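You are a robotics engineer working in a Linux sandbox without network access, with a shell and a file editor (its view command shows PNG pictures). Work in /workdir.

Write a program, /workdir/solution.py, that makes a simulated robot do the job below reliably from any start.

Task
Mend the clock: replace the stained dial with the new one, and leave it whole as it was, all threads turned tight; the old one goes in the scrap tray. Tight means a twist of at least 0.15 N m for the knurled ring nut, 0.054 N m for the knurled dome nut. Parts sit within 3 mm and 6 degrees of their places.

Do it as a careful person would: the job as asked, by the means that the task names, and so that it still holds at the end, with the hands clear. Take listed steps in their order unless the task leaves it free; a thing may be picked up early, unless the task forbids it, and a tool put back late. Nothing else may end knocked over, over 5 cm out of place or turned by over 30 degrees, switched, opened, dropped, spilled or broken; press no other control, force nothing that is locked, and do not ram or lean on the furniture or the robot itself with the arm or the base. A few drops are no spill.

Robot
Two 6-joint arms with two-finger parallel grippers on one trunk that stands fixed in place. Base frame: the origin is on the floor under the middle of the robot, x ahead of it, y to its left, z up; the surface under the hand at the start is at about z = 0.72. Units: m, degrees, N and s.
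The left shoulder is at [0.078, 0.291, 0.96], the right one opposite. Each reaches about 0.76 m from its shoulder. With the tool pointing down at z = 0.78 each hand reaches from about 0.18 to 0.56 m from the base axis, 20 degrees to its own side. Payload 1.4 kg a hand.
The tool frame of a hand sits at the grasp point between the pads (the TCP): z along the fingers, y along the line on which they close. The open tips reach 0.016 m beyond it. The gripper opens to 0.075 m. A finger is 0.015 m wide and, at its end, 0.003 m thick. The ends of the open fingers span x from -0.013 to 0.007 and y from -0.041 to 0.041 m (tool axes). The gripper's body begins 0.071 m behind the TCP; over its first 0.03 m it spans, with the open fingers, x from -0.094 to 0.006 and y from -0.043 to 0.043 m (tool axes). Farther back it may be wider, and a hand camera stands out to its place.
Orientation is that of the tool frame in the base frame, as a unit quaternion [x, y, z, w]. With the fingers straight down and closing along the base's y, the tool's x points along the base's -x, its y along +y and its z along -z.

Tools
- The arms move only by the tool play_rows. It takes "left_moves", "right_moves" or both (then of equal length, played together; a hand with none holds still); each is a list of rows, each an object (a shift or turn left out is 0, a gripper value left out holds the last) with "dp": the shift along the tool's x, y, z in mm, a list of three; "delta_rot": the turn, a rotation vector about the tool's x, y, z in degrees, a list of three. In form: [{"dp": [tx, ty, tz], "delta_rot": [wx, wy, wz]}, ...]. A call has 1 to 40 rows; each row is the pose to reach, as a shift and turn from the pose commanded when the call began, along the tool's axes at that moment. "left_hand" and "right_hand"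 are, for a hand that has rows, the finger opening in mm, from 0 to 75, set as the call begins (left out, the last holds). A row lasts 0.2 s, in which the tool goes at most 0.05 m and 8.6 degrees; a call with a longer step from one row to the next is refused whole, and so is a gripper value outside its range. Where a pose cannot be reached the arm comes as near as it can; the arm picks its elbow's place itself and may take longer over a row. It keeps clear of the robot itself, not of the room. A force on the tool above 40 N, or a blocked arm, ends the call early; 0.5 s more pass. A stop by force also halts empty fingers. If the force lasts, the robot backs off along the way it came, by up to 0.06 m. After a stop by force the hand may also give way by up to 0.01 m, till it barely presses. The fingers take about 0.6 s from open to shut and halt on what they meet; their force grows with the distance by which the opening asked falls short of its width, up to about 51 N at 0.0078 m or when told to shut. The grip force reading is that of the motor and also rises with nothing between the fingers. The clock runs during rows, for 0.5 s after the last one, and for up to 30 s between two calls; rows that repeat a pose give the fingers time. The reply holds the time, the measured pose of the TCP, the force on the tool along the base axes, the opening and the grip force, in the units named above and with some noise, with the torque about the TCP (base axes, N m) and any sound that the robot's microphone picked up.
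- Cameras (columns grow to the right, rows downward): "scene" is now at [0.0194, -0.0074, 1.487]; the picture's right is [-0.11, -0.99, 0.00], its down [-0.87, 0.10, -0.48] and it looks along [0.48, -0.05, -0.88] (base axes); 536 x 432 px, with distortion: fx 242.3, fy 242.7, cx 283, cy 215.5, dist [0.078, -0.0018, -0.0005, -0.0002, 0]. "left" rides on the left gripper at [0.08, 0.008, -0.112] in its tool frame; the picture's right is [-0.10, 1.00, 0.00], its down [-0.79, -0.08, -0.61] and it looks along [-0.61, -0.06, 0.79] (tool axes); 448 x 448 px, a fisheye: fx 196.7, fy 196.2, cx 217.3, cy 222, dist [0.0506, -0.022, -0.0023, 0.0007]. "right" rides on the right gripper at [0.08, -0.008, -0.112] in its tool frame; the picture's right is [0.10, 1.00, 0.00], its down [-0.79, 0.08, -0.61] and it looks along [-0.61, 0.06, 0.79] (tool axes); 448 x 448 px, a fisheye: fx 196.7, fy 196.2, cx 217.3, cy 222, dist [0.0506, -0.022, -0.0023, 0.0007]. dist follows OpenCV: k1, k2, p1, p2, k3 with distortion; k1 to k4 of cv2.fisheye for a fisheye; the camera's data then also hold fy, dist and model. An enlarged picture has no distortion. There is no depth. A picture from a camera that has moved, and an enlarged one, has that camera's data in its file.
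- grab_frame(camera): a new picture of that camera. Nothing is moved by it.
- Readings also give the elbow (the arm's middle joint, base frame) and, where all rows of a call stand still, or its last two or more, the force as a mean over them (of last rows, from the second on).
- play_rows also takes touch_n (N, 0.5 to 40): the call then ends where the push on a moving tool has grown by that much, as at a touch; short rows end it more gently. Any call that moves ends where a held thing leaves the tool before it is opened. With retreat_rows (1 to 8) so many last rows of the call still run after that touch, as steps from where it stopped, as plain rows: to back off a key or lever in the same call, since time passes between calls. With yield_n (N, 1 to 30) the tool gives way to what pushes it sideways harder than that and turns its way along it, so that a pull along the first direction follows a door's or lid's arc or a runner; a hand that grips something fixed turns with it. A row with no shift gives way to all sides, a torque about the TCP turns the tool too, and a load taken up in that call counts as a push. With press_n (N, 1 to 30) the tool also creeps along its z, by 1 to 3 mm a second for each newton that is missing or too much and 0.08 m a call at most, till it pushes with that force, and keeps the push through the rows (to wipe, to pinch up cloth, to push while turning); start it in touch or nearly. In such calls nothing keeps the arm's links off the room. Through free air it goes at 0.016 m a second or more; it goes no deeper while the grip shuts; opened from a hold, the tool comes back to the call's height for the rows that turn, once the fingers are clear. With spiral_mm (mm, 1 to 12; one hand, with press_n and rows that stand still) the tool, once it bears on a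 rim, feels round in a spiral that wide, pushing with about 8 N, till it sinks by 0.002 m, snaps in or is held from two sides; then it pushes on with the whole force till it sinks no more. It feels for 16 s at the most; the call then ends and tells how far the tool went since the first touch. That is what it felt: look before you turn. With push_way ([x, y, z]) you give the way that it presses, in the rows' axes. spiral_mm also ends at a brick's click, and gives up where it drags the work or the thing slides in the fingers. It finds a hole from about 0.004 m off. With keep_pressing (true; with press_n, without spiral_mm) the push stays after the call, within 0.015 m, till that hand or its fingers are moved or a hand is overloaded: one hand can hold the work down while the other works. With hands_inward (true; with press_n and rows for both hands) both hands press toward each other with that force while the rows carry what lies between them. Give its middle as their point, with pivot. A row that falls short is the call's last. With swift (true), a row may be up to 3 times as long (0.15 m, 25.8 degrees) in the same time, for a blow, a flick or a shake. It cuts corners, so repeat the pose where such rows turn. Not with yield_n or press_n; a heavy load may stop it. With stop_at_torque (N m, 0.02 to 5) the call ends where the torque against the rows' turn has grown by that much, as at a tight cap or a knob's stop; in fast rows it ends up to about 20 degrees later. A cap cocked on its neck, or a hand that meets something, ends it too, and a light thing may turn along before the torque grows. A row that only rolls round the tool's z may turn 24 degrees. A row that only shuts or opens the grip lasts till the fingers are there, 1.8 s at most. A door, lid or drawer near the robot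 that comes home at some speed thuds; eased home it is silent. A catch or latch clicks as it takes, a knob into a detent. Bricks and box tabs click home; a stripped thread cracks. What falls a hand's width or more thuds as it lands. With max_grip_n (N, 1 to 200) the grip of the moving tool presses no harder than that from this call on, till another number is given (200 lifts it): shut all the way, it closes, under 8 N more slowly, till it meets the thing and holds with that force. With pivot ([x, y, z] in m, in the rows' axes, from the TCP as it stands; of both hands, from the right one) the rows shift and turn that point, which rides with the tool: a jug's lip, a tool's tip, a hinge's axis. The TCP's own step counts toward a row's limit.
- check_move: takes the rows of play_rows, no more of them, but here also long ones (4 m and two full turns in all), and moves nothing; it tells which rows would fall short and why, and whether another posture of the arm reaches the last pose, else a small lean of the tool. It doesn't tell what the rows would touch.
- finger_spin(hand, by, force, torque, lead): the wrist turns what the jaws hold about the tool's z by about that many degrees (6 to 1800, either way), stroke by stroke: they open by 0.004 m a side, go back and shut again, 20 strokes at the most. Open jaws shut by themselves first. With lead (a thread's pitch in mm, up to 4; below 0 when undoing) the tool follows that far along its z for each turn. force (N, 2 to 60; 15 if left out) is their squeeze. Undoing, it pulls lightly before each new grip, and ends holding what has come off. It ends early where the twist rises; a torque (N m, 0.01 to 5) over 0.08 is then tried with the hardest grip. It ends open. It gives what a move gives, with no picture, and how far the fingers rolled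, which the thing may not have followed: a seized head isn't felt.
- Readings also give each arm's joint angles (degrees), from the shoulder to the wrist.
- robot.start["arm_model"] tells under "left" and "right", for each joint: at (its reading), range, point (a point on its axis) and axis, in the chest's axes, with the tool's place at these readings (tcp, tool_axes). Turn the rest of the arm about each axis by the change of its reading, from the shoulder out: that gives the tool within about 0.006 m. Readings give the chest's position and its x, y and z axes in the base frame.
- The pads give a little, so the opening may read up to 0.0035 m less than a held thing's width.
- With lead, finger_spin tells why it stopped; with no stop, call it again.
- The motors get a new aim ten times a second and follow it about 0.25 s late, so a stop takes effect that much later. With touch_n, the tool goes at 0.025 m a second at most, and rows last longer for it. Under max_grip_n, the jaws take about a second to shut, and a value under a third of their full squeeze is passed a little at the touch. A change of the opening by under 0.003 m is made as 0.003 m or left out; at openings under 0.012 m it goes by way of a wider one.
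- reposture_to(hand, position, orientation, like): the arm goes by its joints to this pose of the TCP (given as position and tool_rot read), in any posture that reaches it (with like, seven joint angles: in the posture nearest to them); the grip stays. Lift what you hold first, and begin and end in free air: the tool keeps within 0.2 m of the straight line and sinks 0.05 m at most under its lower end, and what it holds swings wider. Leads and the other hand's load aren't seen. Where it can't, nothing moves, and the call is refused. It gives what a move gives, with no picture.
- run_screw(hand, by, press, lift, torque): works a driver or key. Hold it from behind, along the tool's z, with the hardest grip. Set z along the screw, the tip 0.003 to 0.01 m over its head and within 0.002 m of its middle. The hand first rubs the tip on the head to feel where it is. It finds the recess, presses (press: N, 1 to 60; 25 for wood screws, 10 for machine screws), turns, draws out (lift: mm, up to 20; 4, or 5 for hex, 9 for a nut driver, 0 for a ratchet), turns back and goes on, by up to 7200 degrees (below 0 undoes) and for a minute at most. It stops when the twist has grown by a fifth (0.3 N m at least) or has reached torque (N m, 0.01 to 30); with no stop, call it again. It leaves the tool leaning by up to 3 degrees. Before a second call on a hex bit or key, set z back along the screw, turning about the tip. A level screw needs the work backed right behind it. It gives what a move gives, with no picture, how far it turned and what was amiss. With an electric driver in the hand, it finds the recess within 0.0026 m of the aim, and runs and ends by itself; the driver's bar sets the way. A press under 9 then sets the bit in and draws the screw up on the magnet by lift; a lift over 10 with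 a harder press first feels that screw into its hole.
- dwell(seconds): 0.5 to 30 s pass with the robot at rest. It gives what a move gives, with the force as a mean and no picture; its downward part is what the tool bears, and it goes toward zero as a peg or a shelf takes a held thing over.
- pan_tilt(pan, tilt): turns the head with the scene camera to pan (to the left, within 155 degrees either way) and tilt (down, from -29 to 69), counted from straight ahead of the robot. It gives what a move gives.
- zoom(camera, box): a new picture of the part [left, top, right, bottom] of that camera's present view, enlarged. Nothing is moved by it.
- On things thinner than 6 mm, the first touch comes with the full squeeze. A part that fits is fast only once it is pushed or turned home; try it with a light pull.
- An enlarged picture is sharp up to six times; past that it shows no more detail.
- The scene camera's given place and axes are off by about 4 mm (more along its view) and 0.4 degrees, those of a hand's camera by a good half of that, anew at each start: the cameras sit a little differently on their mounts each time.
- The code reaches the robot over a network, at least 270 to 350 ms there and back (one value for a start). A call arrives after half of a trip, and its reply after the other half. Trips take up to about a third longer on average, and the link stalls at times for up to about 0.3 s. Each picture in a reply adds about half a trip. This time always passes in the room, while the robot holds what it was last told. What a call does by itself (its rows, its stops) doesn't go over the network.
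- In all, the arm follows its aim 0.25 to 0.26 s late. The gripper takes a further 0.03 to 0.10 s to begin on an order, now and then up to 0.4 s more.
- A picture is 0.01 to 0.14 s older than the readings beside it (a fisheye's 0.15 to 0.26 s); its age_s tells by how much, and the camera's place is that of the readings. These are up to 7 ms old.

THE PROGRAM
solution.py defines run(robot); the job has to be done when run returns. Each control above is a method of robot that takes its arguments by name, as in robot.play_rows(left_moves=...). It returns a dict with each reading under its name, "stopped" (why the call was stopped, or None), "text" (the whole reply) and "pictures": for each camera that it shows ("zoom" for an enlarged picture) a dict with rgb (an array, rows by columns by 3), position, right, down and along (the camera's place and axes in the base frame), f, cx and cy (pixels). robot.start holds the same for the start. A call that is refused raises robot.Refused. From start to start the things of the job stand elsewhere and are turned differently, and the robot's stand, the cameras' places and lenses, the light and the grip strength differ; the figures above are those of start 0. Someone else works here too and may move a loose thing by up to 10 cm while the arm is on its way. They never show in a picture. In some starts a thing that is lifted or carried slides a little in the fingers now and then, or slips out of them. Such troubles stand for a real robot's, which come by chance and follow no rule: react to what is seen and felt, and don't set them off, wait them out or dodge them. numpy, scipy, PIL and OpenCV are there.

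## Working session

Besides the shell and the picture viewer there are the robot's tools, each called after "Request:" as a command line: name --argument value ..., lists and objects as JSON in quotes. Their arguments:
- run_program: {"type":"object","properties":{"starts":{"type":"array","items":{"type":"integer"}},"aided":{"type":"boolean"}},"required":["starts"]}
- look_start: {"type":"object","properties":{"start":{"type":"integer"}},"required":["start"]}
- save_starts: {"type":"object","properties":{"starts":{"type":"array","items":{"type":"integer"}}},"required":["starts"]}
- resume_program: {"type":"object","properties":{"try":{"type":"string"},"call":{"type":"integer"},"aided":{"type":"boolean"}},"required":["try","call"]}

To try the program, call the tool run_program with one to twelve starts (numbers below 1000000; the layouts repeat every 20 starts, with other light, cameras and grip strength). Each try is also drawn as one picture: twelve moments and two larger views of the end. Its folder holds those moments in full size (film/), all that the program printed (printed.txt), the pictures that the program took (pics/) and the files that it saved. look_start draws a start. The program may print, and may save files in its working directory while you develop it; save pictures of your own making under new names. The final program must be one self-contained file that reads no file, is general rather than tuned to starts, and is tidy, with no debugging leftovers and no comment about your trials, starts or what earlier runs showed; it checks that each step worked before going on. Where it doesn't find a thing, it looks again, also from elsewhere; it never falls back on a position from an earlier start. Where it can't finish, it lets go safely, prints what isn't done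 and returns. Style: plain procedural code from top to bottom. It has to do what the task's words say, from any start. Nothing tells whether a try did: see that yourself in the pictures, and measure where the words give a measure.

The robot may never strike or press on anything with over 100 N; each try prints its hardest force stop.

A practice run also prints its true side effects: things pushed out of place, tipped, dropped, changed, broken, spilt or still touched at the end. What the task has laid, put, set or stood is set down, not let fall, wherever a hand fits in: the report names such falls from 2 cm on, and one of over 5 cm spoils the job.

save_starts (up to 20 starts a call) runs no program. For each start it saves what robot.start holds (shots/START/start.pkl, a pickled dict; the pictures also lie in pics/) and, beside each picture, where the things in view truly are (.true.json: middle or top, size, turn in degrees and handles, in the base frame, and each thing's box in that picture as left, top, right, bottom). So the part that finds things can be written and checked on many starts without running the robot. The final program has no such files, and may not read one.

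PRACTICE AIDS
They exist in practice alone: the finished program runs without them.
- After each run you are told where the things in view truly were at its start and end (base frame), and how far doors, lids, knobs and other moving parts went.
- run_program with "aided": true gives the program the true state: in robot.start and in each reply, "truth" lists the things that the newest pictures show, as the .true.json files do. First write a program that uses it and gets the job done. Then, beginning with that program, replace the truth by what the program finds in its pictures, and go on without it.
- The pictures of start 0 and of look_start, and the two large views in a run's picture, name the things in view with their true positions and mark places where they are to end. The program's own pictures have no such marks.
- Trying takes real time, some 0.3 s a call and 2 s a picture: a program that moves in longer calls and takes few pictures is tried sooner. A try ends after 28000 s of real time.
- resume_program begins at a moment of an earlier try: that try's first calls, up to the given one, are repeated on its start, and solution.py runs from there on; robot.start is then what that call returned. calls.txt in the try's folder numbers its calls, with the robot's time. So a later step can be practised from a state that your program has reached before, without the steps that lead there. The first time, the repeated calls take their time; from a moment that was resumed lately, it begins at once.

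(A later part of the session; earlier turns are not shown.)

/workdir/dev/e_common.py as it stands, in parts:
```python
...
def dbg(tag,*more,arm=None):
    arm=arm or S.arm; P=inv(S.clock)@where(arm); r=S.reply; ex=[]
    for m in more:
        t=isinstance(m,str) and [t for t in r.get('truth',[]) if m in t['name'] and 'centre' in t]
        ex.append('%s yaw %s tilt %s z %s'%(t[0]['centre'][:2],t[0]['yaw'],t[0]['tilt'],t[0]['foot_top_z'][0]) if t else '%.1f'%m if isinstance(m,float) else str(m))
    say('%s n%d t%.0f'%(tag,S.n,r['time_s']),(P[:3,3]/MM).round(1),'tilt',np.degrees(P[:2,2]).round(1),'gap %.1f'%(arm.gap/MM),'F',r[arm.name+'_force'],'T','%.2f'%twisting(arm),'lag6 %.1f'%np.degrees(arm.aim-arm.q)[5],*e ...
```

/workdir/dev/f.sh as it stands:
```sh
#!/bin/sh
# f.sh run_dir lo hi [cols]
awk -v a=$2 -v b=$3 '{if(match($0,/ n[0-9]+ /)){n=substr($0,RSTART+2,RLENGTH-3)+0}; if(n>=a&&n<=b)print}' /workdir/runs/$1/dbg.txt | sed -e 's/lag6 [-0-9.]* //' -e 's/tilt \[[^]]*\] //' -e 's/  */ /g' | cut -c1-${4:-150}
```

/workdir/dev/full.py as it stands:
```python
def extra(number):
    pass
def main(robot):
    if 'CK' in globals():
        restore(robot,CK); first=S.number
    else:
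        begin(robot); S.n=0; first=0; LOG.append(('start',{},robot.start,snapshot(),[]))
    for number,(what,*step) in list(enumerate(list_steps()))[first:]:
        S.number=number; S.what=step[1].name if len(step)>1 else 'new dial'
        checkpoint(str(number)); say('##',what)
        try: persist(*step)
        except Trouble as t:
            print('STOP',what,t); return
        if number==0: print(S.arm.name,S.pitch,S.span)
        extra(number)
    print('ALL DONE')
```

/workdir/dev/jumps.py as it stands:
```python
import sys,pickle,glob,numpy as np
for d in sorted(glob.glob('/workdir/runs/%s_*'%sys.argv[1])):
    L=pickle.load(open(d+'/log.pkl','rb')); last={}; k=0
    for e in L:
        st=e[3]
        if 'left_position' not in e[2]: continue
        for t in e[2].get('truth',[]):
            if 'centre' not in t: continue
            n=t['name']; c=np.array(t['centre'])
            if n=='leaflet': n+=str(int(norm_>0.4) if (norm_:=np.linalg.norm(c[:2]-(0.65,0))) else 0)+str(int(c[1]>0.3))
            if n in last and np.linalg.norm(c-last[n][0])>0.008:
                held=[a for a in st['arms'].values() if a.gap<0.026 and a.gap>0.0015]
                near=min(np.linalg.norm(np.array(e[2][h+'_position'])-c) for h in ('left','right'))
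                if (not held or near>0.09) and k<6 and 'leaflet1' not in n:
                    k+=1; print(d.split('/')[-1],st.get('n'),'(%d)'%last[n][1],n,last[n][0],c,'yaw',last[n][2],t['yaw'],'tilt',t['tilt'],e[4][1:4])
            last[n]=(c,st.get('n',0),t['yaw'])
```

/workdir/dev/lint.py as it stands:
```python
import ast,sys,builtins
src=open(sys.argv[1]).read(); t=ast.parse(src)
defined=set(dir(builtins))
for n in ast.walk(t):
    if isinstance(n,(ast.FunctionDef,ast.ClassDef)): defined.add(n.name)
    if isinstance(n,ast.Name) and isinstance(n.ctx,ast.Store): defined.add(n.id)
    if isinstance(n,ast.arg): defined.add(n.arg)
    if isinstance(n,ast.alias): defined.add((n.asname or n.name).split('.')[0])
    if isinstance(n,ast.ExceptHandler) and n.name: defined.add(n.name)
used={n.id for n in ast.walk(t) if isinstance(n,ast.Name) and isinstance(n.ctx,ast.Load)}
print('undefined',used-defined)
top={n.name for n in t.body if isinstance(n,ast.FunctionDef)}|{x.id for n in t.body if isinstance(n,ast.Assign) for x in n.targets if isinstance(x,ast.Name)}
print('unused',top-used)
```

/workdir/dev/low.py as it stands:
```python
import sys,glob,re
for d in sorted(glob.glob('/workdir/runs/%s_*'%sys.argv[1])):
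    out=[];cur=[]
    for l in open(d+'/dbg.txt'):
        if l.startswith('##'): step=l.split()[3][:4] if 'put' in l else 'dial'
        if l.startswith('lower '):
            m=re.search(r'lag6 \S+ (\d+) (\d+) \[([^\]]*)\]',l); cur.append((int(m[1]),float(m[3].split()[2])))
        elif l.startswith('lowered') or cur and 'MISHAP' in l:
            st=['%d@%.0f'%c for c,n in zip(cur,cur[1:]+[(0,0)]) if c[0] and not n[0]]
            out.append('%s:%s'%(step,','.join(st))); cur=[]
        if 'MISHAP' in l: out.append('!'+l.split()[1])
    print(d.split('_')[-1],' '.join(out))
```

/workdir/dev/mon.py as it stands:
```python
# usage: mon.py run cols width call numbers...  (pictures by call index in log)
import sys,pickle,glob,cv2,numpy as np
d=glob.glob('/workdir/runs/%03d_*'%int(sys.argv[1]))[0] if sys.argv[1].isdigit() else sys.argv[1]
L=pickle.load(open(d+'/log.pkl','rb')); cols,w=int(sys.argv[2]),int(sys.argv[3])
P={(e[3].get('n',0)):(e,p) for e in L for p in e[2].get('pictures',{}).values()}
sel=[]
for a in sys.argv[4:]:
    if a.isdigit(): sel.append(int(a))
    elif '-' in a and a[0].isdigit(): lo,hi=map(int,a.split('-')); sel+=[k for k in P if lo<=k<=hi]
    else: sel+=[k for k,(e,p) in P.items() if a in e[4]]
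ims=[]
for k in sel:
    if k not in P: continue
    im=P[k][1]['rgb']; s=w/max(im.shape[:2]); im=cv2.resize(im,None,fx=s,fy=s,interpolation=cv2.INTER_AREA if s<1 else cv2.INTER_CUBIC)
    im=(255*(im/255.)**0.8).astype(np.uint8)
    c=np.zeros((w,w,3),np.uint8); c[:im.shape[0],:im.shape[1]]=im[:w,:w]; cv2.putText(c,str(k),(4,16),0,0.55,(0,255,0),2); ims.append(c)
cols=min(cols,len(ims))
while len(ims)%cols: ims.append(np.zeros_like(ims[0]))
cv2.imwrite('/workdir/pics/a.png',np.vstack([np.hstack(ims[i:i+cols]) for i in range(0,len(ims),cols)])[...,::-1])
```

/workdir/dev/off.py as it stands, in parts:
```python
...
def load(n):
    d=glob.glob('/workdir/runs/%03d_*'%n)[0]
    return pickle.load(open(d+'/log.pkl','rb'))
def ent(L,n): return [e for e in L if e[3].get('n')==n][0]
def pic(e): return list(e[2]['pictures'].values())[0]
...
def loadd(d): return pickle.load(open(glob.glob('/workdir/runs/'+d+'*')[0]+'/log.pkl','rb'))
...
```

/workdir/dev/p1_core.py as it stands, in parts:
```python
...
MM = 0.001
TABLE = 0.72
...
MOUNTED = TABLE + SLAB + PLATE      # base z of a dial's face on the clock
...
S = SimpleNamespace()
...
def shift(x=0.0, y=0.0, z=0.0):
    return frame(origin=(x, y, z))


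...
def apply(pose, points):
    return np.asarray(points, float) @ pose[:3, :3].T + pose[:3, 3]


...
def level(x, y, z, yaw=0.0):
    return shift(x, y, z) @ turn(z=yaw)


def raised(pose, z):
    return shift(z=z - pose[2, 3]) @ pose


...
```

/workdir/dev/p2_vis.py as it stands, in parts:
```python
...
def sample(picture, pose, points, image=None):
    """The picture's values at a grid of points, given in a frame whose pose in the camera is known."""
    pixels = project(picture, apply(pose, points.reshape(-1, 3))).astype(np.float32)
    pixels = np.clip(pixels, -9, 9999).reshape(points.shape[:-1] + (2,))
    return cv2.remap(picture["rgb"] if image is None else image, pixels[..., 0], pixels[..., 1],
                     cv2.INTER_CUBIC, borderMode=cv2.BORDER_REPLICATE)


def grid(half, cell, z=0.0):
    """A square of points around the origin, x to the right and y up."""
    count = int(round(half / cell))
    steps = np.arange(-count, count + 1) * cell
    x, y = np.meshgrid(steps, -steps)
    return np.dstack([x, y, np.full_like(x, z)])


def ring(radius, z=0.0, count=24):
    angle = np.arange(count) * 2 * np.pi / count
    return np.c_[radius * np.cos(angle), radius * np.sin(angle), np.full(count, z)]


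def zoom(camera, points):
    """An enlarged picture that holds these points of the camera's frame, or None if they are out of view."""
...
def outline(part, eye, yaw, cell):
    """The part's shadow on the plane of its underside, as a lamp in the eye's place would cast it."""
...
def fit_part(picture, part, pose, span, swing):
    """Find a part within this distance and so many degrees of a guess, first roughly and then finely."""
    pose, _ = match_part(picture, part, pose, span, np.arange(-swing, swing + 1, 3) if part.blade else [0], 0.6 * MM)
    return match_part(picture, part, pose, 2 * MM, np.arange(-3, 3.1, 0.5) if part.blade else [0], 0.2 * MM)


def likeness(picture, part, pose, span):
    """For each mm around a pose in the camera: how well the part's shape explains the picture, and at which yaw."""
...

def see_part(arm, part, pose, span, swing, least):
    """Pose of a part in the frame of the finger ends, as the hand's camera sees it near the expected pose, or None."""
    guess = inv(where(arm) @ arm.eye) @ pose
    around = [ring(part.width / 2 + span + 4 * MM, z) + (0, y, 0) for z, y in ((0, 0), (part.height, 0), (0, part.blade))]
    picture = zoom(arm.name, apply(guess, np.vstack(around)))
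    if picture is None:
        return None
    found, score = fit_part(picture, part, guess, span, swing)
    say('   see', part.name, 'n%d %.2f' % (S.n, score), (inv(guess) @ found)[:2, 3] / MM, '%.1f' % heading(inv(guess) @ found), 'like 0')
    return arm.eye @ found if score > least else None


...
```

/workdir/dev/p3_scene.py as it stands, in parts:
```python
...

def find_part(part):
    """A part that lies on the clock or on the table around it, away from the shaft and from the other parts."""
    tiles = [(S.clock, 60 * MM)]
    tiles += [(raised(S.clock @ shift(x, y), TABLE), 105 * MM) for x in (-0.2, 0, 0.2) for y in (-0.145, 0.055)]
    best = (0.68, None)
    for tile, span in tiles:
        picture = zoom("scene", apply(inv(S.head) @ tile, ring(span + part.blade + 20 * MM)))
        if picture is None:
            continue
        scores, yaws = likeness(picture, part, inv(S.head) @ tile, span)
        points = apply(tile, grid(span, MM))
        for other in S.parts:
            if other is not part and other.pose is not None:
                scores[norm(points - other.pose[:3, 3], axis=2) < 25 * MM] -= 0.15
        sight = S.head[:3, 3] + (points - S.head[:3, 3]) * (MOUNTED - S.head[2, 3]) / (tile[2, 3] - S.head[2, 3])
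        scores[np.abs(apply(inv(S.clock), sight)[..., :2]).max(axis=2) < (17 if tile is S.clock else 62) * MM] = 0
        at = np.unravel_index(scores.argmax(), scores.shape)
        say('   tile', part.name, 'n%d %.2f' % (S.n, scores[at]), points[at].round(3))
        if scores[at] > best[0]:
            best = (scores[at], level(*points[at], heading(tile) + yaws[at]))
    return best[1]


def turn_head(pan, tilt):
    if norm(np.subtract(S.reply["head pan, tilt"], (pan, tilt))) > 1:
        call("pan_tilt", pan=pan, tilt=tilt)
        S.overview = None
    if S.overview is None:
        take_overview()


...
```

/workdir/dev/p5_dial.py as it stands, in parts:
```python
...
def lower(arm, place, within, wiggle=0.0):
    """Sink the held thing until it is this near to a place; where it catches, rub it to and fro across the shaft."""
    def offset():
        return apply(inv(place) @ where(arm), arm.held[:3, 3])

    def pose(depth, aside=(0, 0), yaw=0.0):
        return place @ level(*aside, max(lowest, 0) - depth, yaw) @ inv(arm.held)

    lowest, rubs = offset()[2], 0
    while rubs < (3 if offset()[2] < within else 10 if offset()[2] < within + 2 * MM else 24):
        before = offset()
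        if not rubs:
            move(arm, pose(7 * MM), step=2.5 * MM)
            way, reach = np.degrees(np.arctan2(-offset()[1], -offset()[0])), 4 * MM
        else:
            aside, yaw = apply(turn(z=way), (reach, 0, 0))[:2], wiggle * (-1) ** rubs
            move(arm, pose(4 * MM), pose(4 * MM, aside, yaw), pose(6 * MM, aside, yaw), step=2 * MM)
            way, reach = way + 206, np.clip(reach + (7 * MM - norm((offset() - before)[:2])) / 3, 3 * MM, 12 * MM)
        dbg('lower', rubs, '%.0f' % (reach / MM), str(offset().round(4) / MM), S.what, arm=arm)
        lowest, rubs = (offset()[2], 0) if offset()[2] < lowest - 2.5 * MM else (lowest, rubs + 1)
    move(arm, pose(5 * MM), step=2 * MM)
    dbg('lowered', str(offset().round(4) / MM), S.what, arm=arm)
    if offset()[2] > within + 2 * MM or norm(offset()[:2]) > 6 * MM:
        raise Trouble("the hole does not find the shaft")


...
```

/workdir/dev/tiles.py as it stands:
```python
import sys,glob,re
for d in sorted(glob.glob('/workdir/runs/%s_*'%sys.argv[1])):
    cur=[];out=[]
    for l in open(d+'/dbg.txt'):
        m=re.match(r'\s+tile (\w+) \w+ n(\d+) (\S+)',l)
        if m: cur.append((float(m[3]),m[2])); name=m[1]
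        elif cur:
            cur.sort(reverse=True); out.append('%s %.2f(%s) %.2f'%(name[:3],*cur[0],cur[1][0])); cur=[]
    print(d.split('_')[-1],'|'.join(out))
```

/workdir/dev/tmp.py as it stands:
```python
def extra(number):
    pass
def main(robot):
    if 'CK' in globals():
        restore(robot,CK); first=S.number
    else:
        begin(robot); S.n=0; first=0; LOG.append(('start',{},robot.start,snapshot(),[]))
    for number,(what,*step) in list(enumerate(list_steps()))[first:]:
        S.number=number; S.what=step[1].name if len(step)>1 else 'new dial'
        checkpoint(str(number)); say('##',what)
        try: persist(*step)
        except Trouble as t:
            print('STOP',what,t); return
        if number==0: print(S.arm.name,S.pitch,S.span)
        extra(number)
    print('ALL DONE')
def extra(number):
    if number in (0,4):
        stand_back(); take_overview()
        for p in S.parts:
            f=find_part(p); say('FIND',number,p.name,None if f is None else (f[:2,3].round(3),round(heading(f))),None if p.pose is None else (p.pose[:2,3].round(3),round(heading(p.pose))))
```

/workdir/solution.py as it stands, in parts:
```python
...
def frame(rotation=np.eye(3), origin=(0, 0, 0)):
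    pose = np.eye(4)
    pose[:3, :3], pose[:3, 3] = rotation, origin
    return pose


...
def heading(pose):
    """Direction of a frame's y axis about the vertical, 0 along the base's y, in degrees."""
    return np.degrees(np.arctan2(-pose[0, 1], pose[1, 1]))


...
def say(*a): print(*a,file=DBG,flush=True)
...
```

View /workdir/pics/a.png

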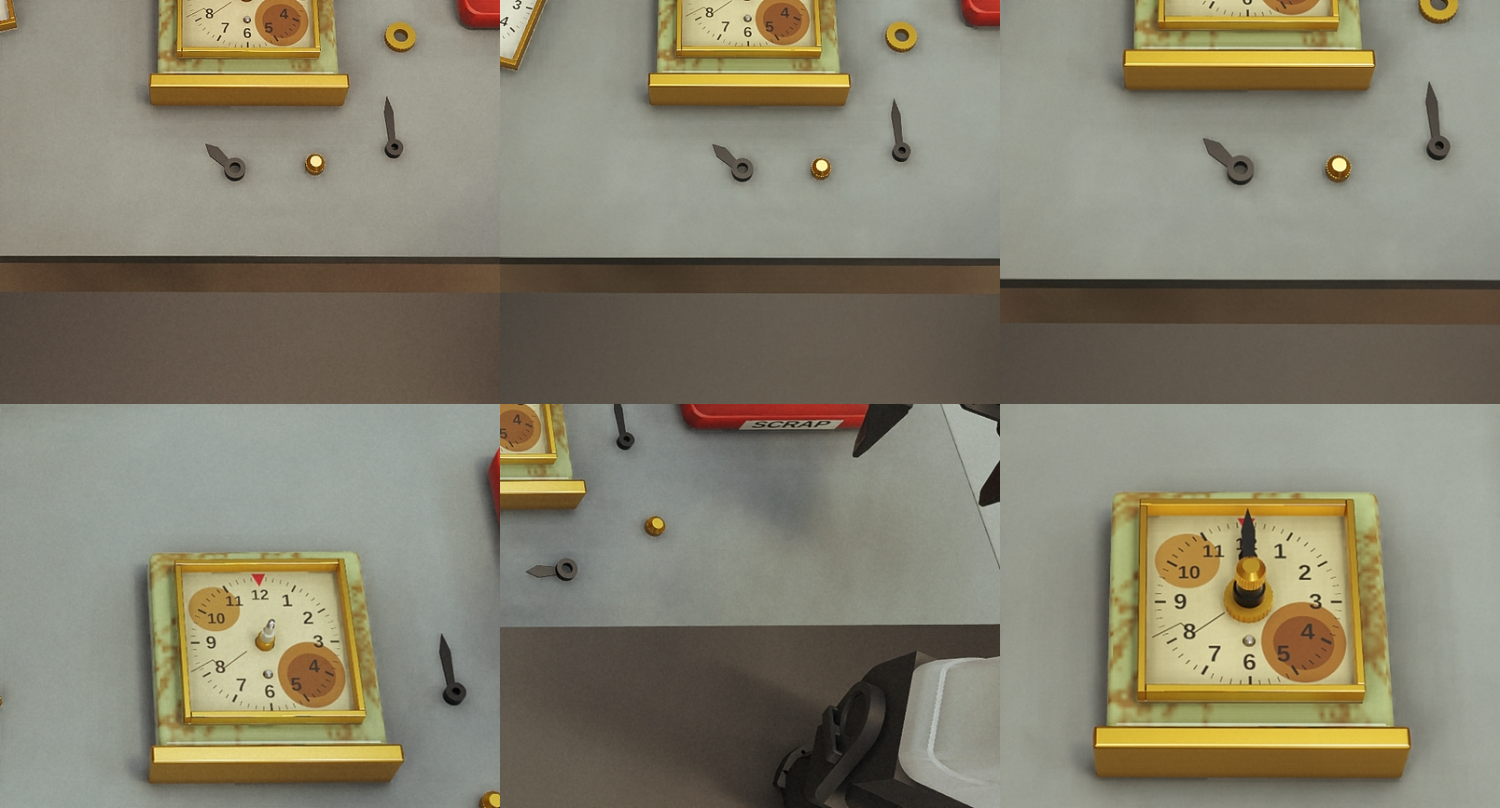

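```bash
cd /workdir; cat > dev/t2.py <<'E'
from off import *
import re
for s in (1,4,6,7,8,9):
    L=loadd('029_start%d'%s); out={}
    for l in open('/workdir/runs/029_start%d/dbg.txt'%s):
        m=re.match(r'\s+tile (\w+ \w+) n(\d+) (\S+) \[(.*)\]',l)
        if not m: continue
        e=ent(L,int(m[2])); vars(S).update(e[3]); part=[p for p in S.parts if p.name==m[1]][0]
        pt=np.array(m[4].split(),float); pt[2]=MOUNTED if pt[2]>0.74 else TABLE
        picture=pic(e); pose=inv(S.head)@level(*pt,0)
        sc,yw=likeness(picture,part,pose,8*MM); at=np.unravel_index(sc.argmax(),sc.shape)
        pose=pose@level(*grid(8*MM,MM)[at],yw[at])
        f,score=fit_part(picture,part,pose,3*MM,6)
        out.setdefault((m[1][:3],int(m[2])>100 ),[]).append((round(float(m[3])+score,2),float(m[3]),round(score,2),int(m[2])))
    print(s,' | '.join('%s %s'%(k[0],' '.join('%.2f+%.2f'%x[1:3] for x in sorted(v,reverse=True)[:1+k[1]])) for k,v in out.items()))
E
cd dev; python3 t2.py; grep -E "tile (hour|ring)" ../runs/029_start6/dbg.txt | tail -14
```

```text
1 dom 0.65+0.60 | min 0.63+0.33 | hou 0.58+0.30 | rin 0.55+0.23 | dom 0.82+0.72 0.54+0.38 | min 0.77+0.61 0.61+0.61 | hou 0.72+0.51 0.55+0.24 | rin 0.89+0.70 0.55+0.23
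4 dom 0.57+0.34 | min 0.62+0.32 | hou 0.51+0.25 | rin 0.50+0.18 | dom 0.87+0.74 0.86+0.72 | min 0.84+0.67 0.61+0.35 | hou 0.80+0.65 0.75+0.60 | rin 0.86+0.63 0.86+0.63
6 dom 0.51+0.34 | min 0.63+0.34 | hou 0.55+0.25 | rin 0.50+0.17 | dom 0.89+0.73 0.52+0.36 | min 0.85+0.67 0.63+0.35 | hou 0.56+0.34 0.56+0.24 | rin 0.51+0.18 0.45+0.21
7 dom 0.64+0.59 | min 0.58+0.33 | hou 0.56+0.26 | rin 0.54+0.21 | dom 0.74+0.73 0.52+0.36 | min 0.74+0.59 0.61+0.30 | hou 0.66+0.48 0.53+0.21 | rin 0.88+0.70 0.53+0.22
8 dom 0.54+0.56 | min 0.64+0.35 | hou 0.58+0.26 | rin 0.55+0.20 | dom 0.79+0.72 0.58+0.34 | min 0.72+0.59 0.60+0.37 | hou 0.73+0.52 0.55+0.23 | rin 0.86+0.68 0.60+0.69
9 dom 0.67+0.56 | min 0.56+0.33 | hou 0.57+0.26 | rin 0.53+0.21 | dom 0.76+0.73 0.53+0.34 | min 0.76+0.60 0.60+0.30 | hou 0.77+0.57 0.67+0.46 | rin 0.89+0.70 0.52+0.21
   tile hour hand n224 0.43 [ 0.42 -0.09  0.75]
   tile hour hand n225 0.47 [0.3  0.14 0.72]
   tile hour hand n226 0.45 [0.33 0.16 0.72]
   tile hour hand n227 0.56 [ 0.24 -0.2   0.72]
   tile hour hand n228 0.56 [ 0.44 -0.07  0.72]
   tile hour hand n229 0.50 [ 0.14 -0.41  0.72]
   tile hour hand n230 0.51 [ 0.37 -0.32  0.72]
   tile ring nut n231 0.51 [ 0.4  -0.12  0.75]
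   tile ring nut n232 0.36 [0.29 0.11 0.72]
   tile ring nut n233 0.39 [0.35 0.04 0.72]
   tile ring nut n234 0.41 [ 0.31 -0.22  0.72]
   tile ring nut n235 0.23 [ 0.42 -0.21  0.72]
   tile ring nut n236 0.18 [ 0.19 -0.44  0.72]
   tile ring nut n237 0.45 [ 0.54 -0.34  0.72]
```

```bash
cd /workdir; python3 dev/mon.py runs/029_start6 2 500 227 234; python3 - <<'E'
import sys; sys.path.insert(0,'/workdir/dev')
from off import *
L=loadd('029_start6')
for n in (227,234):
    e=ent(L,n); p=pic(e); print(e[1],p['f'],p['cx'],p['cy'],p.get('model'),np.array(p['along']),e[3]['head'][:3,2], e[2].get('text','')[:200])
E
```

```text
{'camera': 'scene', 'box': [280, 232, 366, 318]} 1064.6 64.4 -83.9 None [ 0.5   0.   -0.87] [ 0.5   0.   -0.87] 5.15 times; it has an f, cx and cy of its own
{'camera': 'scene', 'box': [288, 239, 357, 308]} 1323.6 17.6 -148.9 None [ 0.5   0.   -0.87] [ 0.5   0.   -0.87] 6.40 times; it has an f, cx and cy of its own
```

View /workdir/pics/a.png

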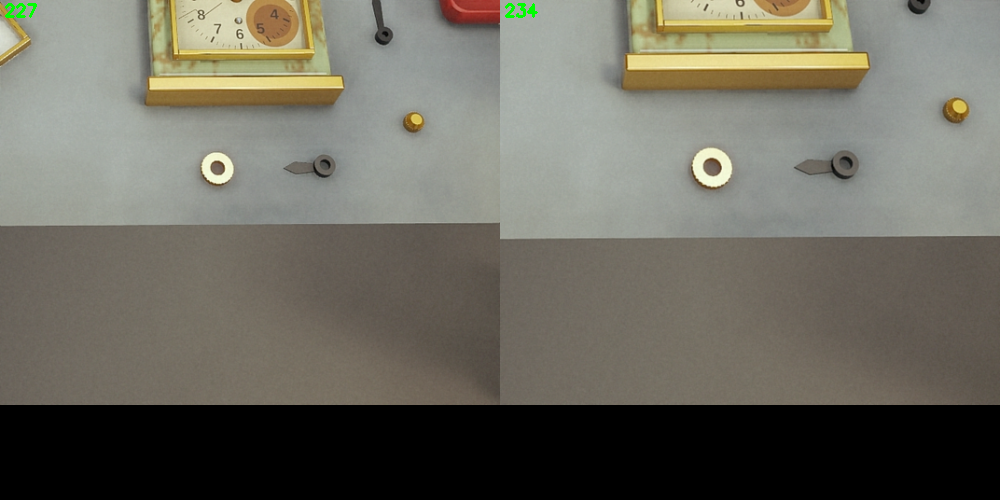

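```bash
cd /workdir; cat > dev/t2.py <<'E'
from off import *
import re,sys
CL,CN,DIL,REG=map(float,sys.argv[1:5]); DIL=int(DIL)
def likeness(picture, part, pose, span):
    yaws, maps = range(0, 360, 6) if part.blade else [0], []
    shapes = [outline(part, inv(pose)[:3, 3], yaw, MM) for yaw in yaws]
    rgb = cv2.blur(sample(picture, pose, grid(span + len(shapes[0]) // 2 * MM, MM/2)),(2,2))[::2,::2].copy()
    odd = np.log((rgb + np.float32(12)) / (cv2.medianBlur(rgb, 45) + np.float32(12)))
    light = np.clip(-odd.max(axis=2) / CL if part.blade else np.maximum(odd[..., 0] - odd[..., 2], odd[..., 0]) / CN, 0, 1)
    for shape in shapes:
        near = cv2.dilate(np.float32(shape > 0), cv2.getStructuringElement(cv2.MORPH_ELLIPSE, (DIL, DIL)))
        if part.blade: cv2.circle(near,(len(near)//2,)*2,int(part.bore/MM)+1,0,-1)
        shape = (shape - (shape*near).sum() / near.sum()) * near
        a, aa, ab = (cv2.matchTemplate(image, pattern, cv2.TM_CCORR)
                     for image, pattern in ((light, near), (light ** 2, near), (light, shape / norm(shape))))
        maps.append(ab / np.sqrt(np.maximum(aa - a * a / near.sum(), 0) + REG * near.sum()))
    return np.max(maps, axis=0), np.take(yaws, np.argmax(maps, axis=0))
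res={}
for s in (1,4,6,7,8,9):
    L=loadd('029_start%d'%s); out={}; k=0
    for l in open('/workdir/runs/029_start%d/dbg.txt'%s):
        m=re.match(r'\s+tile (\w+ \w+) n(\d+) (\S+) \[(.*)\]',l)
        if not m: continue
        n=int(m[2]); e=ent(L,n); vars(S).update(e[3]); part=[p for p in S.parts if p.name==m[1]][0]
        tiles = [(S.clock, 60 * MM)]+[(raised(S.clock @ shift(x, y), TABLE), 105 * MM) for x in (-0.2, 0, 0.2) for y in (-0.145, 0.055)]
        tile,span=tiles[k%7]; k+=1
        if n<100 and k%7!=1 or n>300: continue
        sc,yw=likeness(pic(e),part,inv(S.head)@tile,span); points=apply(tile,grid(span,MM))
        sight = S.head[:3, 3] + (points - S.head[:3, 3]) * (MOUNTED - S.head[2, 3]) / (tile[2, 3] - S.head[2, 3])
        sc[np.abs(apply(inv(S.clock), sight)[..., :2]).max(axis=2) < (24 if tile is S.clock else 62) * MM] = 0
        o=out.setdefault(part.name[:3],[0,0,0]); d={p.name:norm(points-p.pose[:3,3],axis=2) for p in S.parts if p.pose is not None}
        mine=d.get(part.name,np.ones_like(sc)); oth=np.min([np.ones_like(sc)]+[v for kk,v in d.items() if kk!=part.name],axis=0)
        o[0]=max(o[0],(sc*(mine<0.02)).max()); o[1]=max(o[1],(sc*(oth<0.025)*(mine>0.04)).max()); o[2]=max(o[2],(sc*(oth>0.025)*(mine>0.04)).max())
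    print(s,' | '.join('%s %.2f %.2f %.2f'%(k,*v) for k,v in out.items()))
E
cd dev; python3 t2.py 0.3 0.35 11 0.02
```

```text
1 dom 0.93 0.39 0.63 | min 0.88 0.61 0.69 | hou 0.86 0.71 0.60 | rin 0.91 0.30 0.53
4 dom 0.93 0.53 0.63 | min 0.89 0.63 0.70 | hou 0.87 0.69 0.65 | rin 0.90 0.32 0.54
6 dom 0.94 0.56 0.66 | min 0.88 0.57 0.71 | hou 0.86 0.73 0.66 | rin 0.84 0.35 0.51
7 dom 0.92 0.49 0.58 | min 0.87 0.62 0.67 | hou 0.86 0.69 0.59 | rin 0.90 0.32 0.51
8 dom 0.93 0.41 0.64 | min 0.84 0.62 0.69 | hou 0.88 0.69 0.59 | rin 0.88 0.30 0.53
9 dom 0.92 0.46 0.62 | min 0.90 0.61 0.67 | hou 0.86 0.71 0.60 | rin 0.91 0.32 0.49
```

```bash
cd /workdir/dev; cat > ed.py <<'E'
def sub(f,a,b,cnt=1):
    s=open(f).read(); assert a in s,(f,a); open(f,'w').write(s.replace(a,b,cnt))
def between(f,a,b,new):
    s=open(f).read(); i=s.index(a); j=s.index(b,i) if b else len(s); open(f,'w').write(s[:i]+new+s[j:])
E
python3 - <<'E'
from ed import *
between('p2_vis.py','def likeness(','def see_part','''def likeness(picture, part, pose, span):
    """For each mm around a pose in the camera: how well the part's shape explains what stands out, and at which yaw."""
    yaws, maps = range(0, 360, 6) if part.blade else [0], []
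    shapes = [outline(part, inv(pose)[:3, 3], yaw, MM) for yaw in yaws]
    rgb = cv2.blur(sample(picture, pose, grid(span + len(shapes[0]) // 2 * MM, MM / 2)), (2, 2))[::2, ::2].copy()
    odd = np.log((rgb + np.float32(12)) / (cv2.medianBlur(rgb, 45) + np.float32(12)))
    odd = np.clip(3 * (-odd.max(axis=2) if part.blade else odd[..., 0] - np.minimum(odd[..., 2], 0)), 0, 1)
    for shape in shapes:
        near = cv2.dilate(np.float32(shape > 0), cv2.getStructuringElement(cv2.MORPH_ELLIPSE, (11, 11)))
        if part.blade:
            cv2.circle(near, (len(near) // 2,) * 2, int(part.bore / MM) + 1, 0, -1)
        shape = (shape - (shape * near).sum() / near.sum()) * near
        a, aa, ab = (cv2.matchTemplate(image, pattern, cv2.TM_CCORR)
                     for image, pattern in ((odd, near), (odd ** 2, near), (odd, shape / norm(shape))))
        maps.append(ab / np.sqrt(np.maximum(aa - a * a / near.sum(), 0) + 0.02 * near.sum()))
    return np.max(maps, axis=0), np.take(yaws, np.argmax(maps, axis=0))


''')
between('p3_scene.py','def find_part(','def turn_head','''def behind(points, z):
    """Where the head's lines of sight to these points pass a height over the clock's face, in the clock's frame."""
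    rays = points - S.head[:3, 3]
    return apply(inv(S.clock), S.head[:3, 3] + rays * (MOUNTED + z - S.head[2, 3]) / rays[..., 2:])[..., :2]


def find_part(part):
    """A part that lies on the clock beside the shaft, or on the table around the clock."""
    tiles = [(S.clock, 62 * MM)]
    tiles += [(raised(S.clock @ shift(x, y), TABLE), 105 * MM) for x in (-0.2, 0, 0.2) for y in (-0.145, 0.055)]
    best = (0.76, None)
    for tile, span in tiles:
        picture = zoom("scene", apply(inv(S.head) @ tile, ring(span + part.blade + 20 * MM)))
        if picture is None:
            continue
        scores, yaws = likeness(picture, part, inv(S.head) @ tile, span)
        points = apply(tile, grid(span, MM))
        for z in (0, 25 * MM):
            scores[norm(behind(points, z), axis=2) < 11 * MM] = 0
        if tile is not S.clock:
            scores[np.abs(behind(points, 0)).max(axis=2) < 62 * MM] = 0
        at = np.unravel_index(scores.argmax(), scores.shape)
        say('   tile', part.name, 'n%d %.2f' % (S.n, scores[at]), points[at].round(3))
        if scores[at] > best[0]:
            best = (scores[at], level(*points[at], heading(tile) + yaws[at]))
    return best[1]


''')
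sub('p5_dial.py','if offset()[2] > within + 2 * MM or','if offset()[2] > within + 2.5 * MM or')
E
cat full.py > tmp.py; ./mk.sh tmp.py; python3 lint.py ../solution.py
```

```text
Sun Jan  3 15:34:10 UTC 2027
undefined {'CK'}
unused {'truth', 'st', 'run', 'snap'}
```

Request:
run_program --starts '[11,12,13,15,17,18]' --aided true

```text
start 11: the program ran to its end; ended at 509 s after 445 calls; force stops 0; side effects: none; picture: runs/030_start11/film.png
truly, at the start (base frame, m): new dial middle [0.441, 0.205, 0.727], turned 166.0 degrees; knurled ring nut middle [0.42, -0.04, 0.757], turned -90.0 degrees; hour hand middle [0.432, -0.04, 0.765], turned -90.0 degrees; minute hand middle [0.439, -0.04, 0.774], turned -90.0 degrees; knurled dome nut middle [0.42, -0.04, 0.784], turned -90.0 degrees; stained dial middle [0.42, -0.04, 0.757], turned -90.0 degrees; scrap tray top [0.49, -0.3, 0.724], turned -90.0 degrees; scrap tray middle [0.49, -0.3, 0.734], turned -90.0 degrees; onyx clock case middle [0.414, -0.04, 0.752], turned -90.0 degrees; round gem middle [0.42, -0.51, 0.726], turned -90.0 degrees; leaflet middle [0.643, 0.046, 0.853], turned -96.0 degrees; drop gem middle [0.348, -0.579, 0.726], turned 60.0 degrees; small round gem middle [0.42, -0.58, 0.726], turned -90.0 degrees
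truly, at the end (base frame, m): new dial middle [0.441, 0.205, 0.727], turned 166.0 degrees; knurled ring nut middle [0.42, -0.04, 0.757], turned -90.0 degrees; hour hand middle [0.431, -0.04, 0.765], turned -90.0 degrees; minute hand middle [0.439, -0.04, 0.774], turned -90.0 degrees; knurled dome nut middle [0.402, -0.032, 0.76], turned -169.0 degrees; stained dial middle [0.42, -0.04, 0.757], turned -90.0 degrees; scrap tray top [0.49, -0.3, 0.724], turned -90.0 degrees; onyx clock case middle [0.414, -0.04, 0.752], turned -90.0 degrees; leaflet middle [0.643, 0.046, 0.853], turned -96.0 degrees; khus attar vial middle [0.36, 0.525, 0.75], turned -55.0 degrees; rose attar vial middle [0.41, 0.445, 0.75], turned -78.0 degrees; scrap tray middle [0.49, -0.3, 0.734], turned -90.0 degrees; jasmine attar vial middle [0.49, 0.525, 0.75], turned -110.0 degrees; attar gift stand middle [0.44, 0.705, 0.732], turned -90.0 degrees
right 0 (-72, 144)
Mishap: the dome nut is not between the fingers.
Mishap: the dome nut is not between the fingers.
Mishap: the dome nut is not between the fingers.
Mishap: the dome nut is not between the fingers.
Mishap: the dome nut is not between the fingers.
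Mishap: the dome nut is not between the fingers.
Mishap: the dome nut is not between the fingers.
STOP take the dome nut off too many mishaps

start 12: the program ran to its end; ended at 1312 s after 578 calls; force stops 0; side effects: none; picture: runs/030_start12/film.png
truly, at the start (base frame, m): new dial middle [0.578, 0.222, 0.727], turned 133.0 degrees; knurled ring nut middle [0.42, -0.04, 0.757], turned -90.0 degrees; hour hand middle [0.432, -0.04, 0.765], turned -90.0 degrees; minute hand middle [0.439, -0.04, 0.774], turned -90.0 degrees; knurled dome nut middle [0.42, -0.04, 0.784], turned -90.0 degrees; stained dial middle [0.42, -0.04, 0.757], turned -90.0 degrees; scrap tray top [0.49, -0.3, 0.724], turned -90.0 degrees; onyx clock case middle [0.414, -0.04, 0.752], turned -90.0 degrees; rose attar vial middle [0.41, 0.445, 0.75], turned -78.0 degrees; scrap tray middle [0.49, -0.3, 0.734], turned -90.0 degrees; khus attar vial middle [0.36, 0.525, 0.75], turned -55.0 degrees; jasmine attar vial middle [0.49, 0.525, 0.75], turned -110.0 degrees
truly, at the end (base frame, m): new dial middle [0.421, -0.04, 0.757], turned -90.0 degrees; knurled ring nut middle [0.421, -0.04, 0.757], turned 73.0 degrees; hour hand middle [0.432, -0.04, 0.765], turned -88.0 degrees; minute hand middle [0.44, -0.04, 0.774], turned -89.0 degrees; knurled dome nut middle [0.421, -0.04, 0.784], turned -51.0 degrees; stained dial middle [0.499, -0.298, 0.731], turned 180.0 degrees; scrap tray top [0.49, -0.3, 0.724], turned -90.0 degrees; rose attar vial middle [0.41, 0.445, 0.75], turned -78.0 degrees; khus attar vial middle [0.36, 0.525, 0.75], turned -55.0 degrees; round gem middle [0.42, -0.51, 0.726], turned -90.0 degrees; drop gem middle [0.348, -0.579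, 0.726], turned 60.0 degrees; small round gem middle [0.42, -0.58, 0.726], turned -90.0 degrees; scrap tray middle [0.49, -0.3, 0.734], turned -90.0 degrees; jasmine attar vial middle [0.49, 0.525, 0.75], turned -110.0 degrees; square gem middle [0.49, -0.58, 0.726], turned -110.0 degrees; attar gift stand middle [0.44, 0.705, 0.732], turned -90.0 degrees
right 0 (-72, 144)
Mishap: stopped in row 10 (right hand): the held thing left the tool; the commanded pose is now the measured one.
ALL DONE

start 13: the program ran to its end; ended at 189 s after 128 calls; force stops 0; side effects: none; picture: runs/030_start13/film.png
truly, at the start (base frame, m): new dial middle [0.459, 0.29, 0.727], turned 125.0 degrees; knurled ring nut middle [0.42, -0.04, 0.757], turned -90.0 degrees; hour hand middle [0.432, -0.04, 0.765], turned -90.0 degrees; minute hand middle [0.439, -0.04, 0.774], turned -90.0 degrees; knurled dome nut middle [0.42, -0.04, 0.784], turned -90.0 degrees; stained dial middle [0.42, -0.04, 0.757], turned -90.0 degrees; scrap tray top [0.49, -0.3, 0.724], turned -90.0 degrees; onyx clock case middle [0.414, -0.04, 0.752], turned -90.0 degrees; scrap tray middle [0.49, -0.3, 0.734], turned -90.0 degrees; round gem middle [0.42, -0.51, 0.726], turned -90.0 degrees; rose attar vial middle [0.41, 0.445, 0.75], turned -78.0 degrees; drop gem middle [0.348, -0.579, 0.726], turned 60.0 degrees; leaflet middle [0.739, -0.128, 0.853], turned -101.0 degrees; small round gem middle [0.42, -0.58, 0.726], turned -90.0 degrees
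truly, at the end (base frame, m): new dial middle [0.459, 0.29, 0.727], turned 125.0 degrees; knurled ring nut middle [0.42, -0.04, 0.757], turned -90.0 degrees; hour hand middle [0.432, -0.04, 0.765], turned -90.0 degrees; minute hand middle [0.439, -0.04, 0.774], turned -90.0 degrees; knurled dome nut middle [0.42, -0.04, 0.784], turned -90.0 degrees; stained dial middle [0.42, -0.04, 0.757], turned -90.0 degrees; scrap tray top [0.49, -0.3, 0.724], turned -90.0 degrees; onyx clock case middle [0.414, -0.04, 0.752], turned -90.0 degrees; scrap tray middle [0.49, -0.3, 0.734], turned -90.0 degrees; khus attar vial middle [0.36, 0.525, 0.75], turned -55.0 degrees; rose attar vial middle [0.41, 0.445, 0.75], turned -78.0 degrees; jasmine attar vial middle [0.49, 0.525, 0.75], turned -110.0 degrees; leaflet middle [0.739, -0.128, 0.853], turned -101.0 degrees; round gem middle [0.42, -0.51, 0.726], turned -90.0 degrees; attar gift stand middle [0.44, 0.705, 0.732], turned -90.0 degrees; drop gem middle [0.348, -0.579, 0.726], turned 60.0 degrees
Mishap: the hand's camera does not make out its fingers.
Mishap: the hand's camera does not make out its fingers.
Mishap: the hand's camera does not make out its fingers.
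Mishap: the hand's camera does not make out its fingers.
Mishap: the hand's camera does not make out its fingers.
Mishap: the hand's camera does not make out its fingers.
Mishap: the hand's camera does not make out its fingers.
STOP find the things too many mishaps

start 15: the program ran to its end; ended at 1727 s after 741 calls; force stops 0; side effects: none; picture: runs/030_start15/film.png
truly, at the start (base frame, m): new dial middle [0.518, 0.187, 0.727], turned 176.0 degrees; knurled ring nut middle [0.42, -0.04, 0.757], turned -90.0 degrees; hour hand middle [0.432, -0.04, 0.765], turned -90.0 degrees; minute hand middle [0.439, -0.04, 0.774], turned -90.0 degrees; knurled dome nut middle [0.42, -0.04, 0.784], turned -90.0 degrees; stained dial middle [0.42, -0.04, 0.757], turned -90.0 degrees; scrap tray top [0.49, -0.3, 0.724], turned -90.0 degrees; onyx clock case middle [0.414, -0.04, 0.752], turned -90.0 degrees; scrap tray middle [0.49, -0.3, 0.734], turned -90.0 degrees; rose attar vial middle [0.41, 0.445, 0.75], turned -78.0 degrees; round gem middle [0.42, -0.51, 0.726], turned -90.0 degrees; leaflet middle [0.783, -0.117, 0.853], turned -93.0 degrees
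truly, at the end (base frame, m): new dial middle [0.42, -0.04, 0.757], turned -89.0 degrees; knurled ring nut middle [0.419, -0.04, 0.757], turned -48.0 degrees; hour hand middle [0.431, -0.04, 0.765], turned -86.0 degrees; minute hand middle [0.439, -0.04, 0.774], turned -88.0 degrees; knurled dome nut middle [0.419, -0.04, 0.784], turned -50.0 degrees; stained dial middle [0.501, -0.294, 0.731], turned -90.0 degrees; scrap tray top [0.49, -0.3, 0.724], turned -90.0 degrees; rose attar vial middle [0.41, 0.445, 0.75], turned -78.0 degrees; khus attar vial middle [0.36, 0.525, 0.75], turned -55.0 degrees; round gem middle [0.42, -0.51, 0.726], turned -90.0 degrees; drop gem middle [0.348, -0.579, 0.726], turned 60.0 degrees; small round gem middle [0.42, -0.58, 0.726], turned -90.0 degrees; jasmine attar vial middle [0.49, 0.525, 0.75], turned -110.0 degrees; scrap tray middle [0.49, -0.3, 0.734], turned -90.0 degrees; square gem middle [0.49, -0.58, 0.726], turned -110.0 degrees; attar gift stand middle [0.44, 0.705, 0.732], turned -90.0 degrees
right 0 (-72, 144)
Mishap: the left hand does not get to its place.
Mishap: stopped in row 6 (left hand): the held thing left the tool; the commanded pose is now the measured one.
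Mishap: the left hand does not get to its place.
ALL DONE

start 17: the program ran to its end; ended at 1136 s after 548 calls; force stops 0; side effects: none; picture: runs/030_start17/film.png
truly, at the start (base frame, m): new dial middle [0.553, 0.216, 0.727], turned 87.0 degrees; knurled ring nut middle [0.47, 0.06, 0.757], turned -90.0 degrees; stained dial middle [0.47, 0.06, 0.757], turned -90.0 degrees; scrap tray top [0.54, -0.2, 0.724], turned -90.0 degrees; onyx clock case middle [0.464, 0.06, 0.752], turned -90.0 degrees; scrap tray middle [0.54, -0.2, 0.734], turned -90.0 degrees; round gem middle [0.47, -0.41, 0.726], turned -90.0 degrees
truly, at the end (base frame, m): new dial middle [0.471, 0.059, 0.757], turned -90.0 degrees; knurled ring nut middle [0.471, 0.059, 0.757], turned -81.0 degrees; hour hand middle [0.366, 0.021, 0.724], turned -92.0 degrees; minute hand middle [0.4, 0.153, 0.724], turned -91.0 degrees; knurled dome nut middle [0.348, 0.098, 0.726], turned -163.0 degrees; stained dial middle [0.536, -0.195, 0.731], turned -90.0 degrees; scrap tray top [0.54, -0.2, 0.724], turned -90.0 degrees; onyx clock case middle [0.465, 0.059, 0.752], turned -90.0 degrees; drop gem middle [0.398, -0.479, 0.726], turned 60.0 degrees; round gem middle [0.47, -0.41, 0.726], turned -90.0 degrees; small round gem middle [0.47, -0.48, 0.726], turned -90.0 degrees; scrap tray middle [0.54, -0.2, 0.734], turned -90.0 degrees; square gem middle [0.54, -0.48, 0.726], turned -110.0 degrees; necklace setting block middle [0.47, -0.68, 0.736], turned -90.0 degrees
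left 0 (-138, 78)
Mishap: the hour hand is not where it was.
Mishap: the hour hand is not where it was.
Mishap: the hour hand is not where it was.
Mishap: the hour hand is not where it was.
Mishap: the hour hand is not where it was.
Mishap: the hour hand is not where it was.
Mishap: the hour hand is not where it was.
STOP put the hour hand back too many mishaps

start 18: the program ran to its end; ended at 1389 s after 611 calls; force stops 0; side effects: none; picture: runs/030_start18/film.png
truly, at the start (base frame, m): new dial middle [0.375, 0.163, 0.727], turned -31.0 degrees; knurled ring nut middle [0.47, -0.04, 0.757], turned -90.0 degrees; knurled dome nut middle [0.47, -0.04, 0.784], turned -90.0 degrees; stained dial middle [0.47, -0.04, 0.757], turned -90.0 degrees; scrap tray top [0.54, -0.3, 0.724], turned -90.0 degrees; onyx clock case middle [0.464, -0.04, 0.752], turned -90.0 degrees; scrap tray middle [0.54, -0.3, 0.734], turned -90.0 degrees; rose attar vial middle [0.46, 0.445, 0.75], turned -78.0 degrees
truly, at the end (base frame, m): new dial middle [0.47, -0.04, 0.757], turned -91.0 degrees; knurled ring nut middle [0.47, -0.04, 0.757], turned -95.0 degrees; hour hand middle [0.482, -0.039, 0.765], turned -89.0 degrees; minute hand middle [0.489, -0.039, 0.774], turned -90.0 degrees; knurled dome nut middle [0.47, -0.04, 0.784], turned -63.0 degrees; stained dial middle [0.544, -0.296, 0.731], turned 179.0 degrees; scrap tray top [0.54, -0.3, 0.724], turned -90.0 degrees; khus attar vial middle [0.41, 0.525, 0.75], turned -55.0 degrees; rose attar vial middle [0.46, 0.445, 0.75], turned -78.0 degrees; drop gem middle [0.398, -0.579, 0.726], turned 60.0 degrees; round gem middle [0.47, -0.51, 0.726], turned -90.0 degrees; small round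 gem middle [0.47, -0.58, 0.726], turned -90.0 degrees; scrap tray middle [0.54, -0.3, 0.734], turned -90.0 degrees; jasmine attar vial middle [0.54, 0.525, 0.75], turned -110.0 degrees; square gem middle [0.54, -0.58, 0.726], turned -110.0 degrees; attar gift stand middle [0.49, 0.705, 0.732], turned -90.0 degrees
right 4 (-78, 138)
ALL DONE
```

```bash
cd /workdir; python3 dev/low.py 030; python3 dev/jumps.py 030 | cut -c1-200 | head; python3 dev/tiles.py 030 | cut -c1-300; echo; n=$(grep -m1 MISHAP runs/030_start11/dbg.txt | cut -d' ' -f2); dev/f.sh 030_start11 $((n-22)) $((n+14)) 170
```

```text
start11 !73 !132 !192 !252 !312 !380 !440
start12 !191 dial:3@10,2@1 ring:2@0,2@-0 hour:1@6,2@2 minu:3@1,2@1 dome:2@-0
start13 !18 !36 !54 !72 !90 !108 !126
start15 !280 !306 !349 dial:8@19,12@8,3@2 ring:2@0 hour:6@4,2@1 minu:2@1 dome:2@0
start17 dial:1@10,9@2 ring:6@1,5@1 !407 !430 !453 !476 !499 !522 !545
start18 dial:2@14,13@10,3@1 ring:4@-0,2@-0 hour:2@10,3@3,2@1 minu:2@0 dome:2@-0
030_start12 191 (190) knurled ring nut [ 0.418 -0.042  0.799] [ 0.42  -0.141  0.724] yaw -55.0 -117.0 tilt 0 ['take_off', 'park', 'set_down']
030_start15 306 (305) new dial [0.566 0.171 0.734] [0.561 0.171 0.727] yaw 175.0 175.0 tilt 0 ['fit_dial', 'take_dial', 'move']
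start11 dom 0.64(92) 0.62|dom 0.65(167) 0.63|dom 0.63(230) 0.63|dom 0.62(299) 0.62|dom 0.63(332) 0.62|dom 0.63(400) 0.62
start12 rin 0.90(204) 0.90
start13 
start15 
start17 hou 0.86(418) 0.70|hou 0.86(441) 0.68|hou 0.86(464) 0.69|hou 0.86(487) 0.69|hou 0.86(510) 0.69|hou 0.86(533) 0.69
start18 

 look n51 [-0.14 -0.11 -0. ] [-0. -0. -0.01]
turned n52 t124 [-1.3 1.2 32.5] gap 13.0 F [4.0, 4.1, -0.5] T 0.02 6 31.5 [0.42, -0.04] yaw 21.0 tilt 0 z 0.781
turned n56 t137 [-0.9 1.8 34. ] gap 13.0 F [2.3, 1.8, -1.0] T 0.07 7 30.6 [0.42, -0.04] yaw -123.0 tilt 0 z 0.781
turned n59 t148 [-0.9 1.7 34.2] gap 12.7 F [3.2, 2.9, -1.2] T 0.01 8 31.7 [0.42, -0.04] yaw 96.0 tilt 0 z 0.782
 look n62 [-0.81 -0.49 -0.04] [ 0.03 -0.07 0.08]
 look n64 [-0.96 -0.47 -0.01] [0.01 0.01 0.17]
 look n66 [-0.15 -0.13 0.19] [ 0.05 -0.06 0.01]
turned n67 t165 [ 2.3 0.7 35.2] gap 13.0 F [3.5, 2.8, 0.1] T 0.02 9 32.5 [0.418, -0.041] yaw -49.0 tilt 1 z 0.784
turned n73 t182 [ 0.3 2.8 33.2] gap 3.1 F [3.5, 4.5, -3.1] T 0.05 10 32.4 [0.402, -0.032] yaw -169.0 tilt 90 z 0.75
MISHAP 73 the dome nut is not between the fingers
land n74 t183 [ 1.8 3.4 31.6] gap 3.1 F [-1.0, -0.6, 1.7] T 0.03 3
 tile dome nut n83 0.62 [ 0.4 -0.04 0.75]
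 tile dome nut n84 0.46 [0.2 0.26 0.72]
 tile dome nut n85 0.55 [0.47 0.14 0.72]
 tile dome nut n86 0.49 [ 0.35 -0.12 0.72]
 tile dome nut n87 0.58 [0.49 0.02 0.72]
```

```bash
cd /workdir; python3 dev/mon.py runs/030_start13 4 380 $(python3 - <<'E'
import pickle
L=pickle.load(open('/workdir/runs/030_start13/log.pkl','rb'))
print(*[e[3]['n'] for e in L if 'see_finger_end' in e[4]][:8])
E
)
```

```text
(no output)
```

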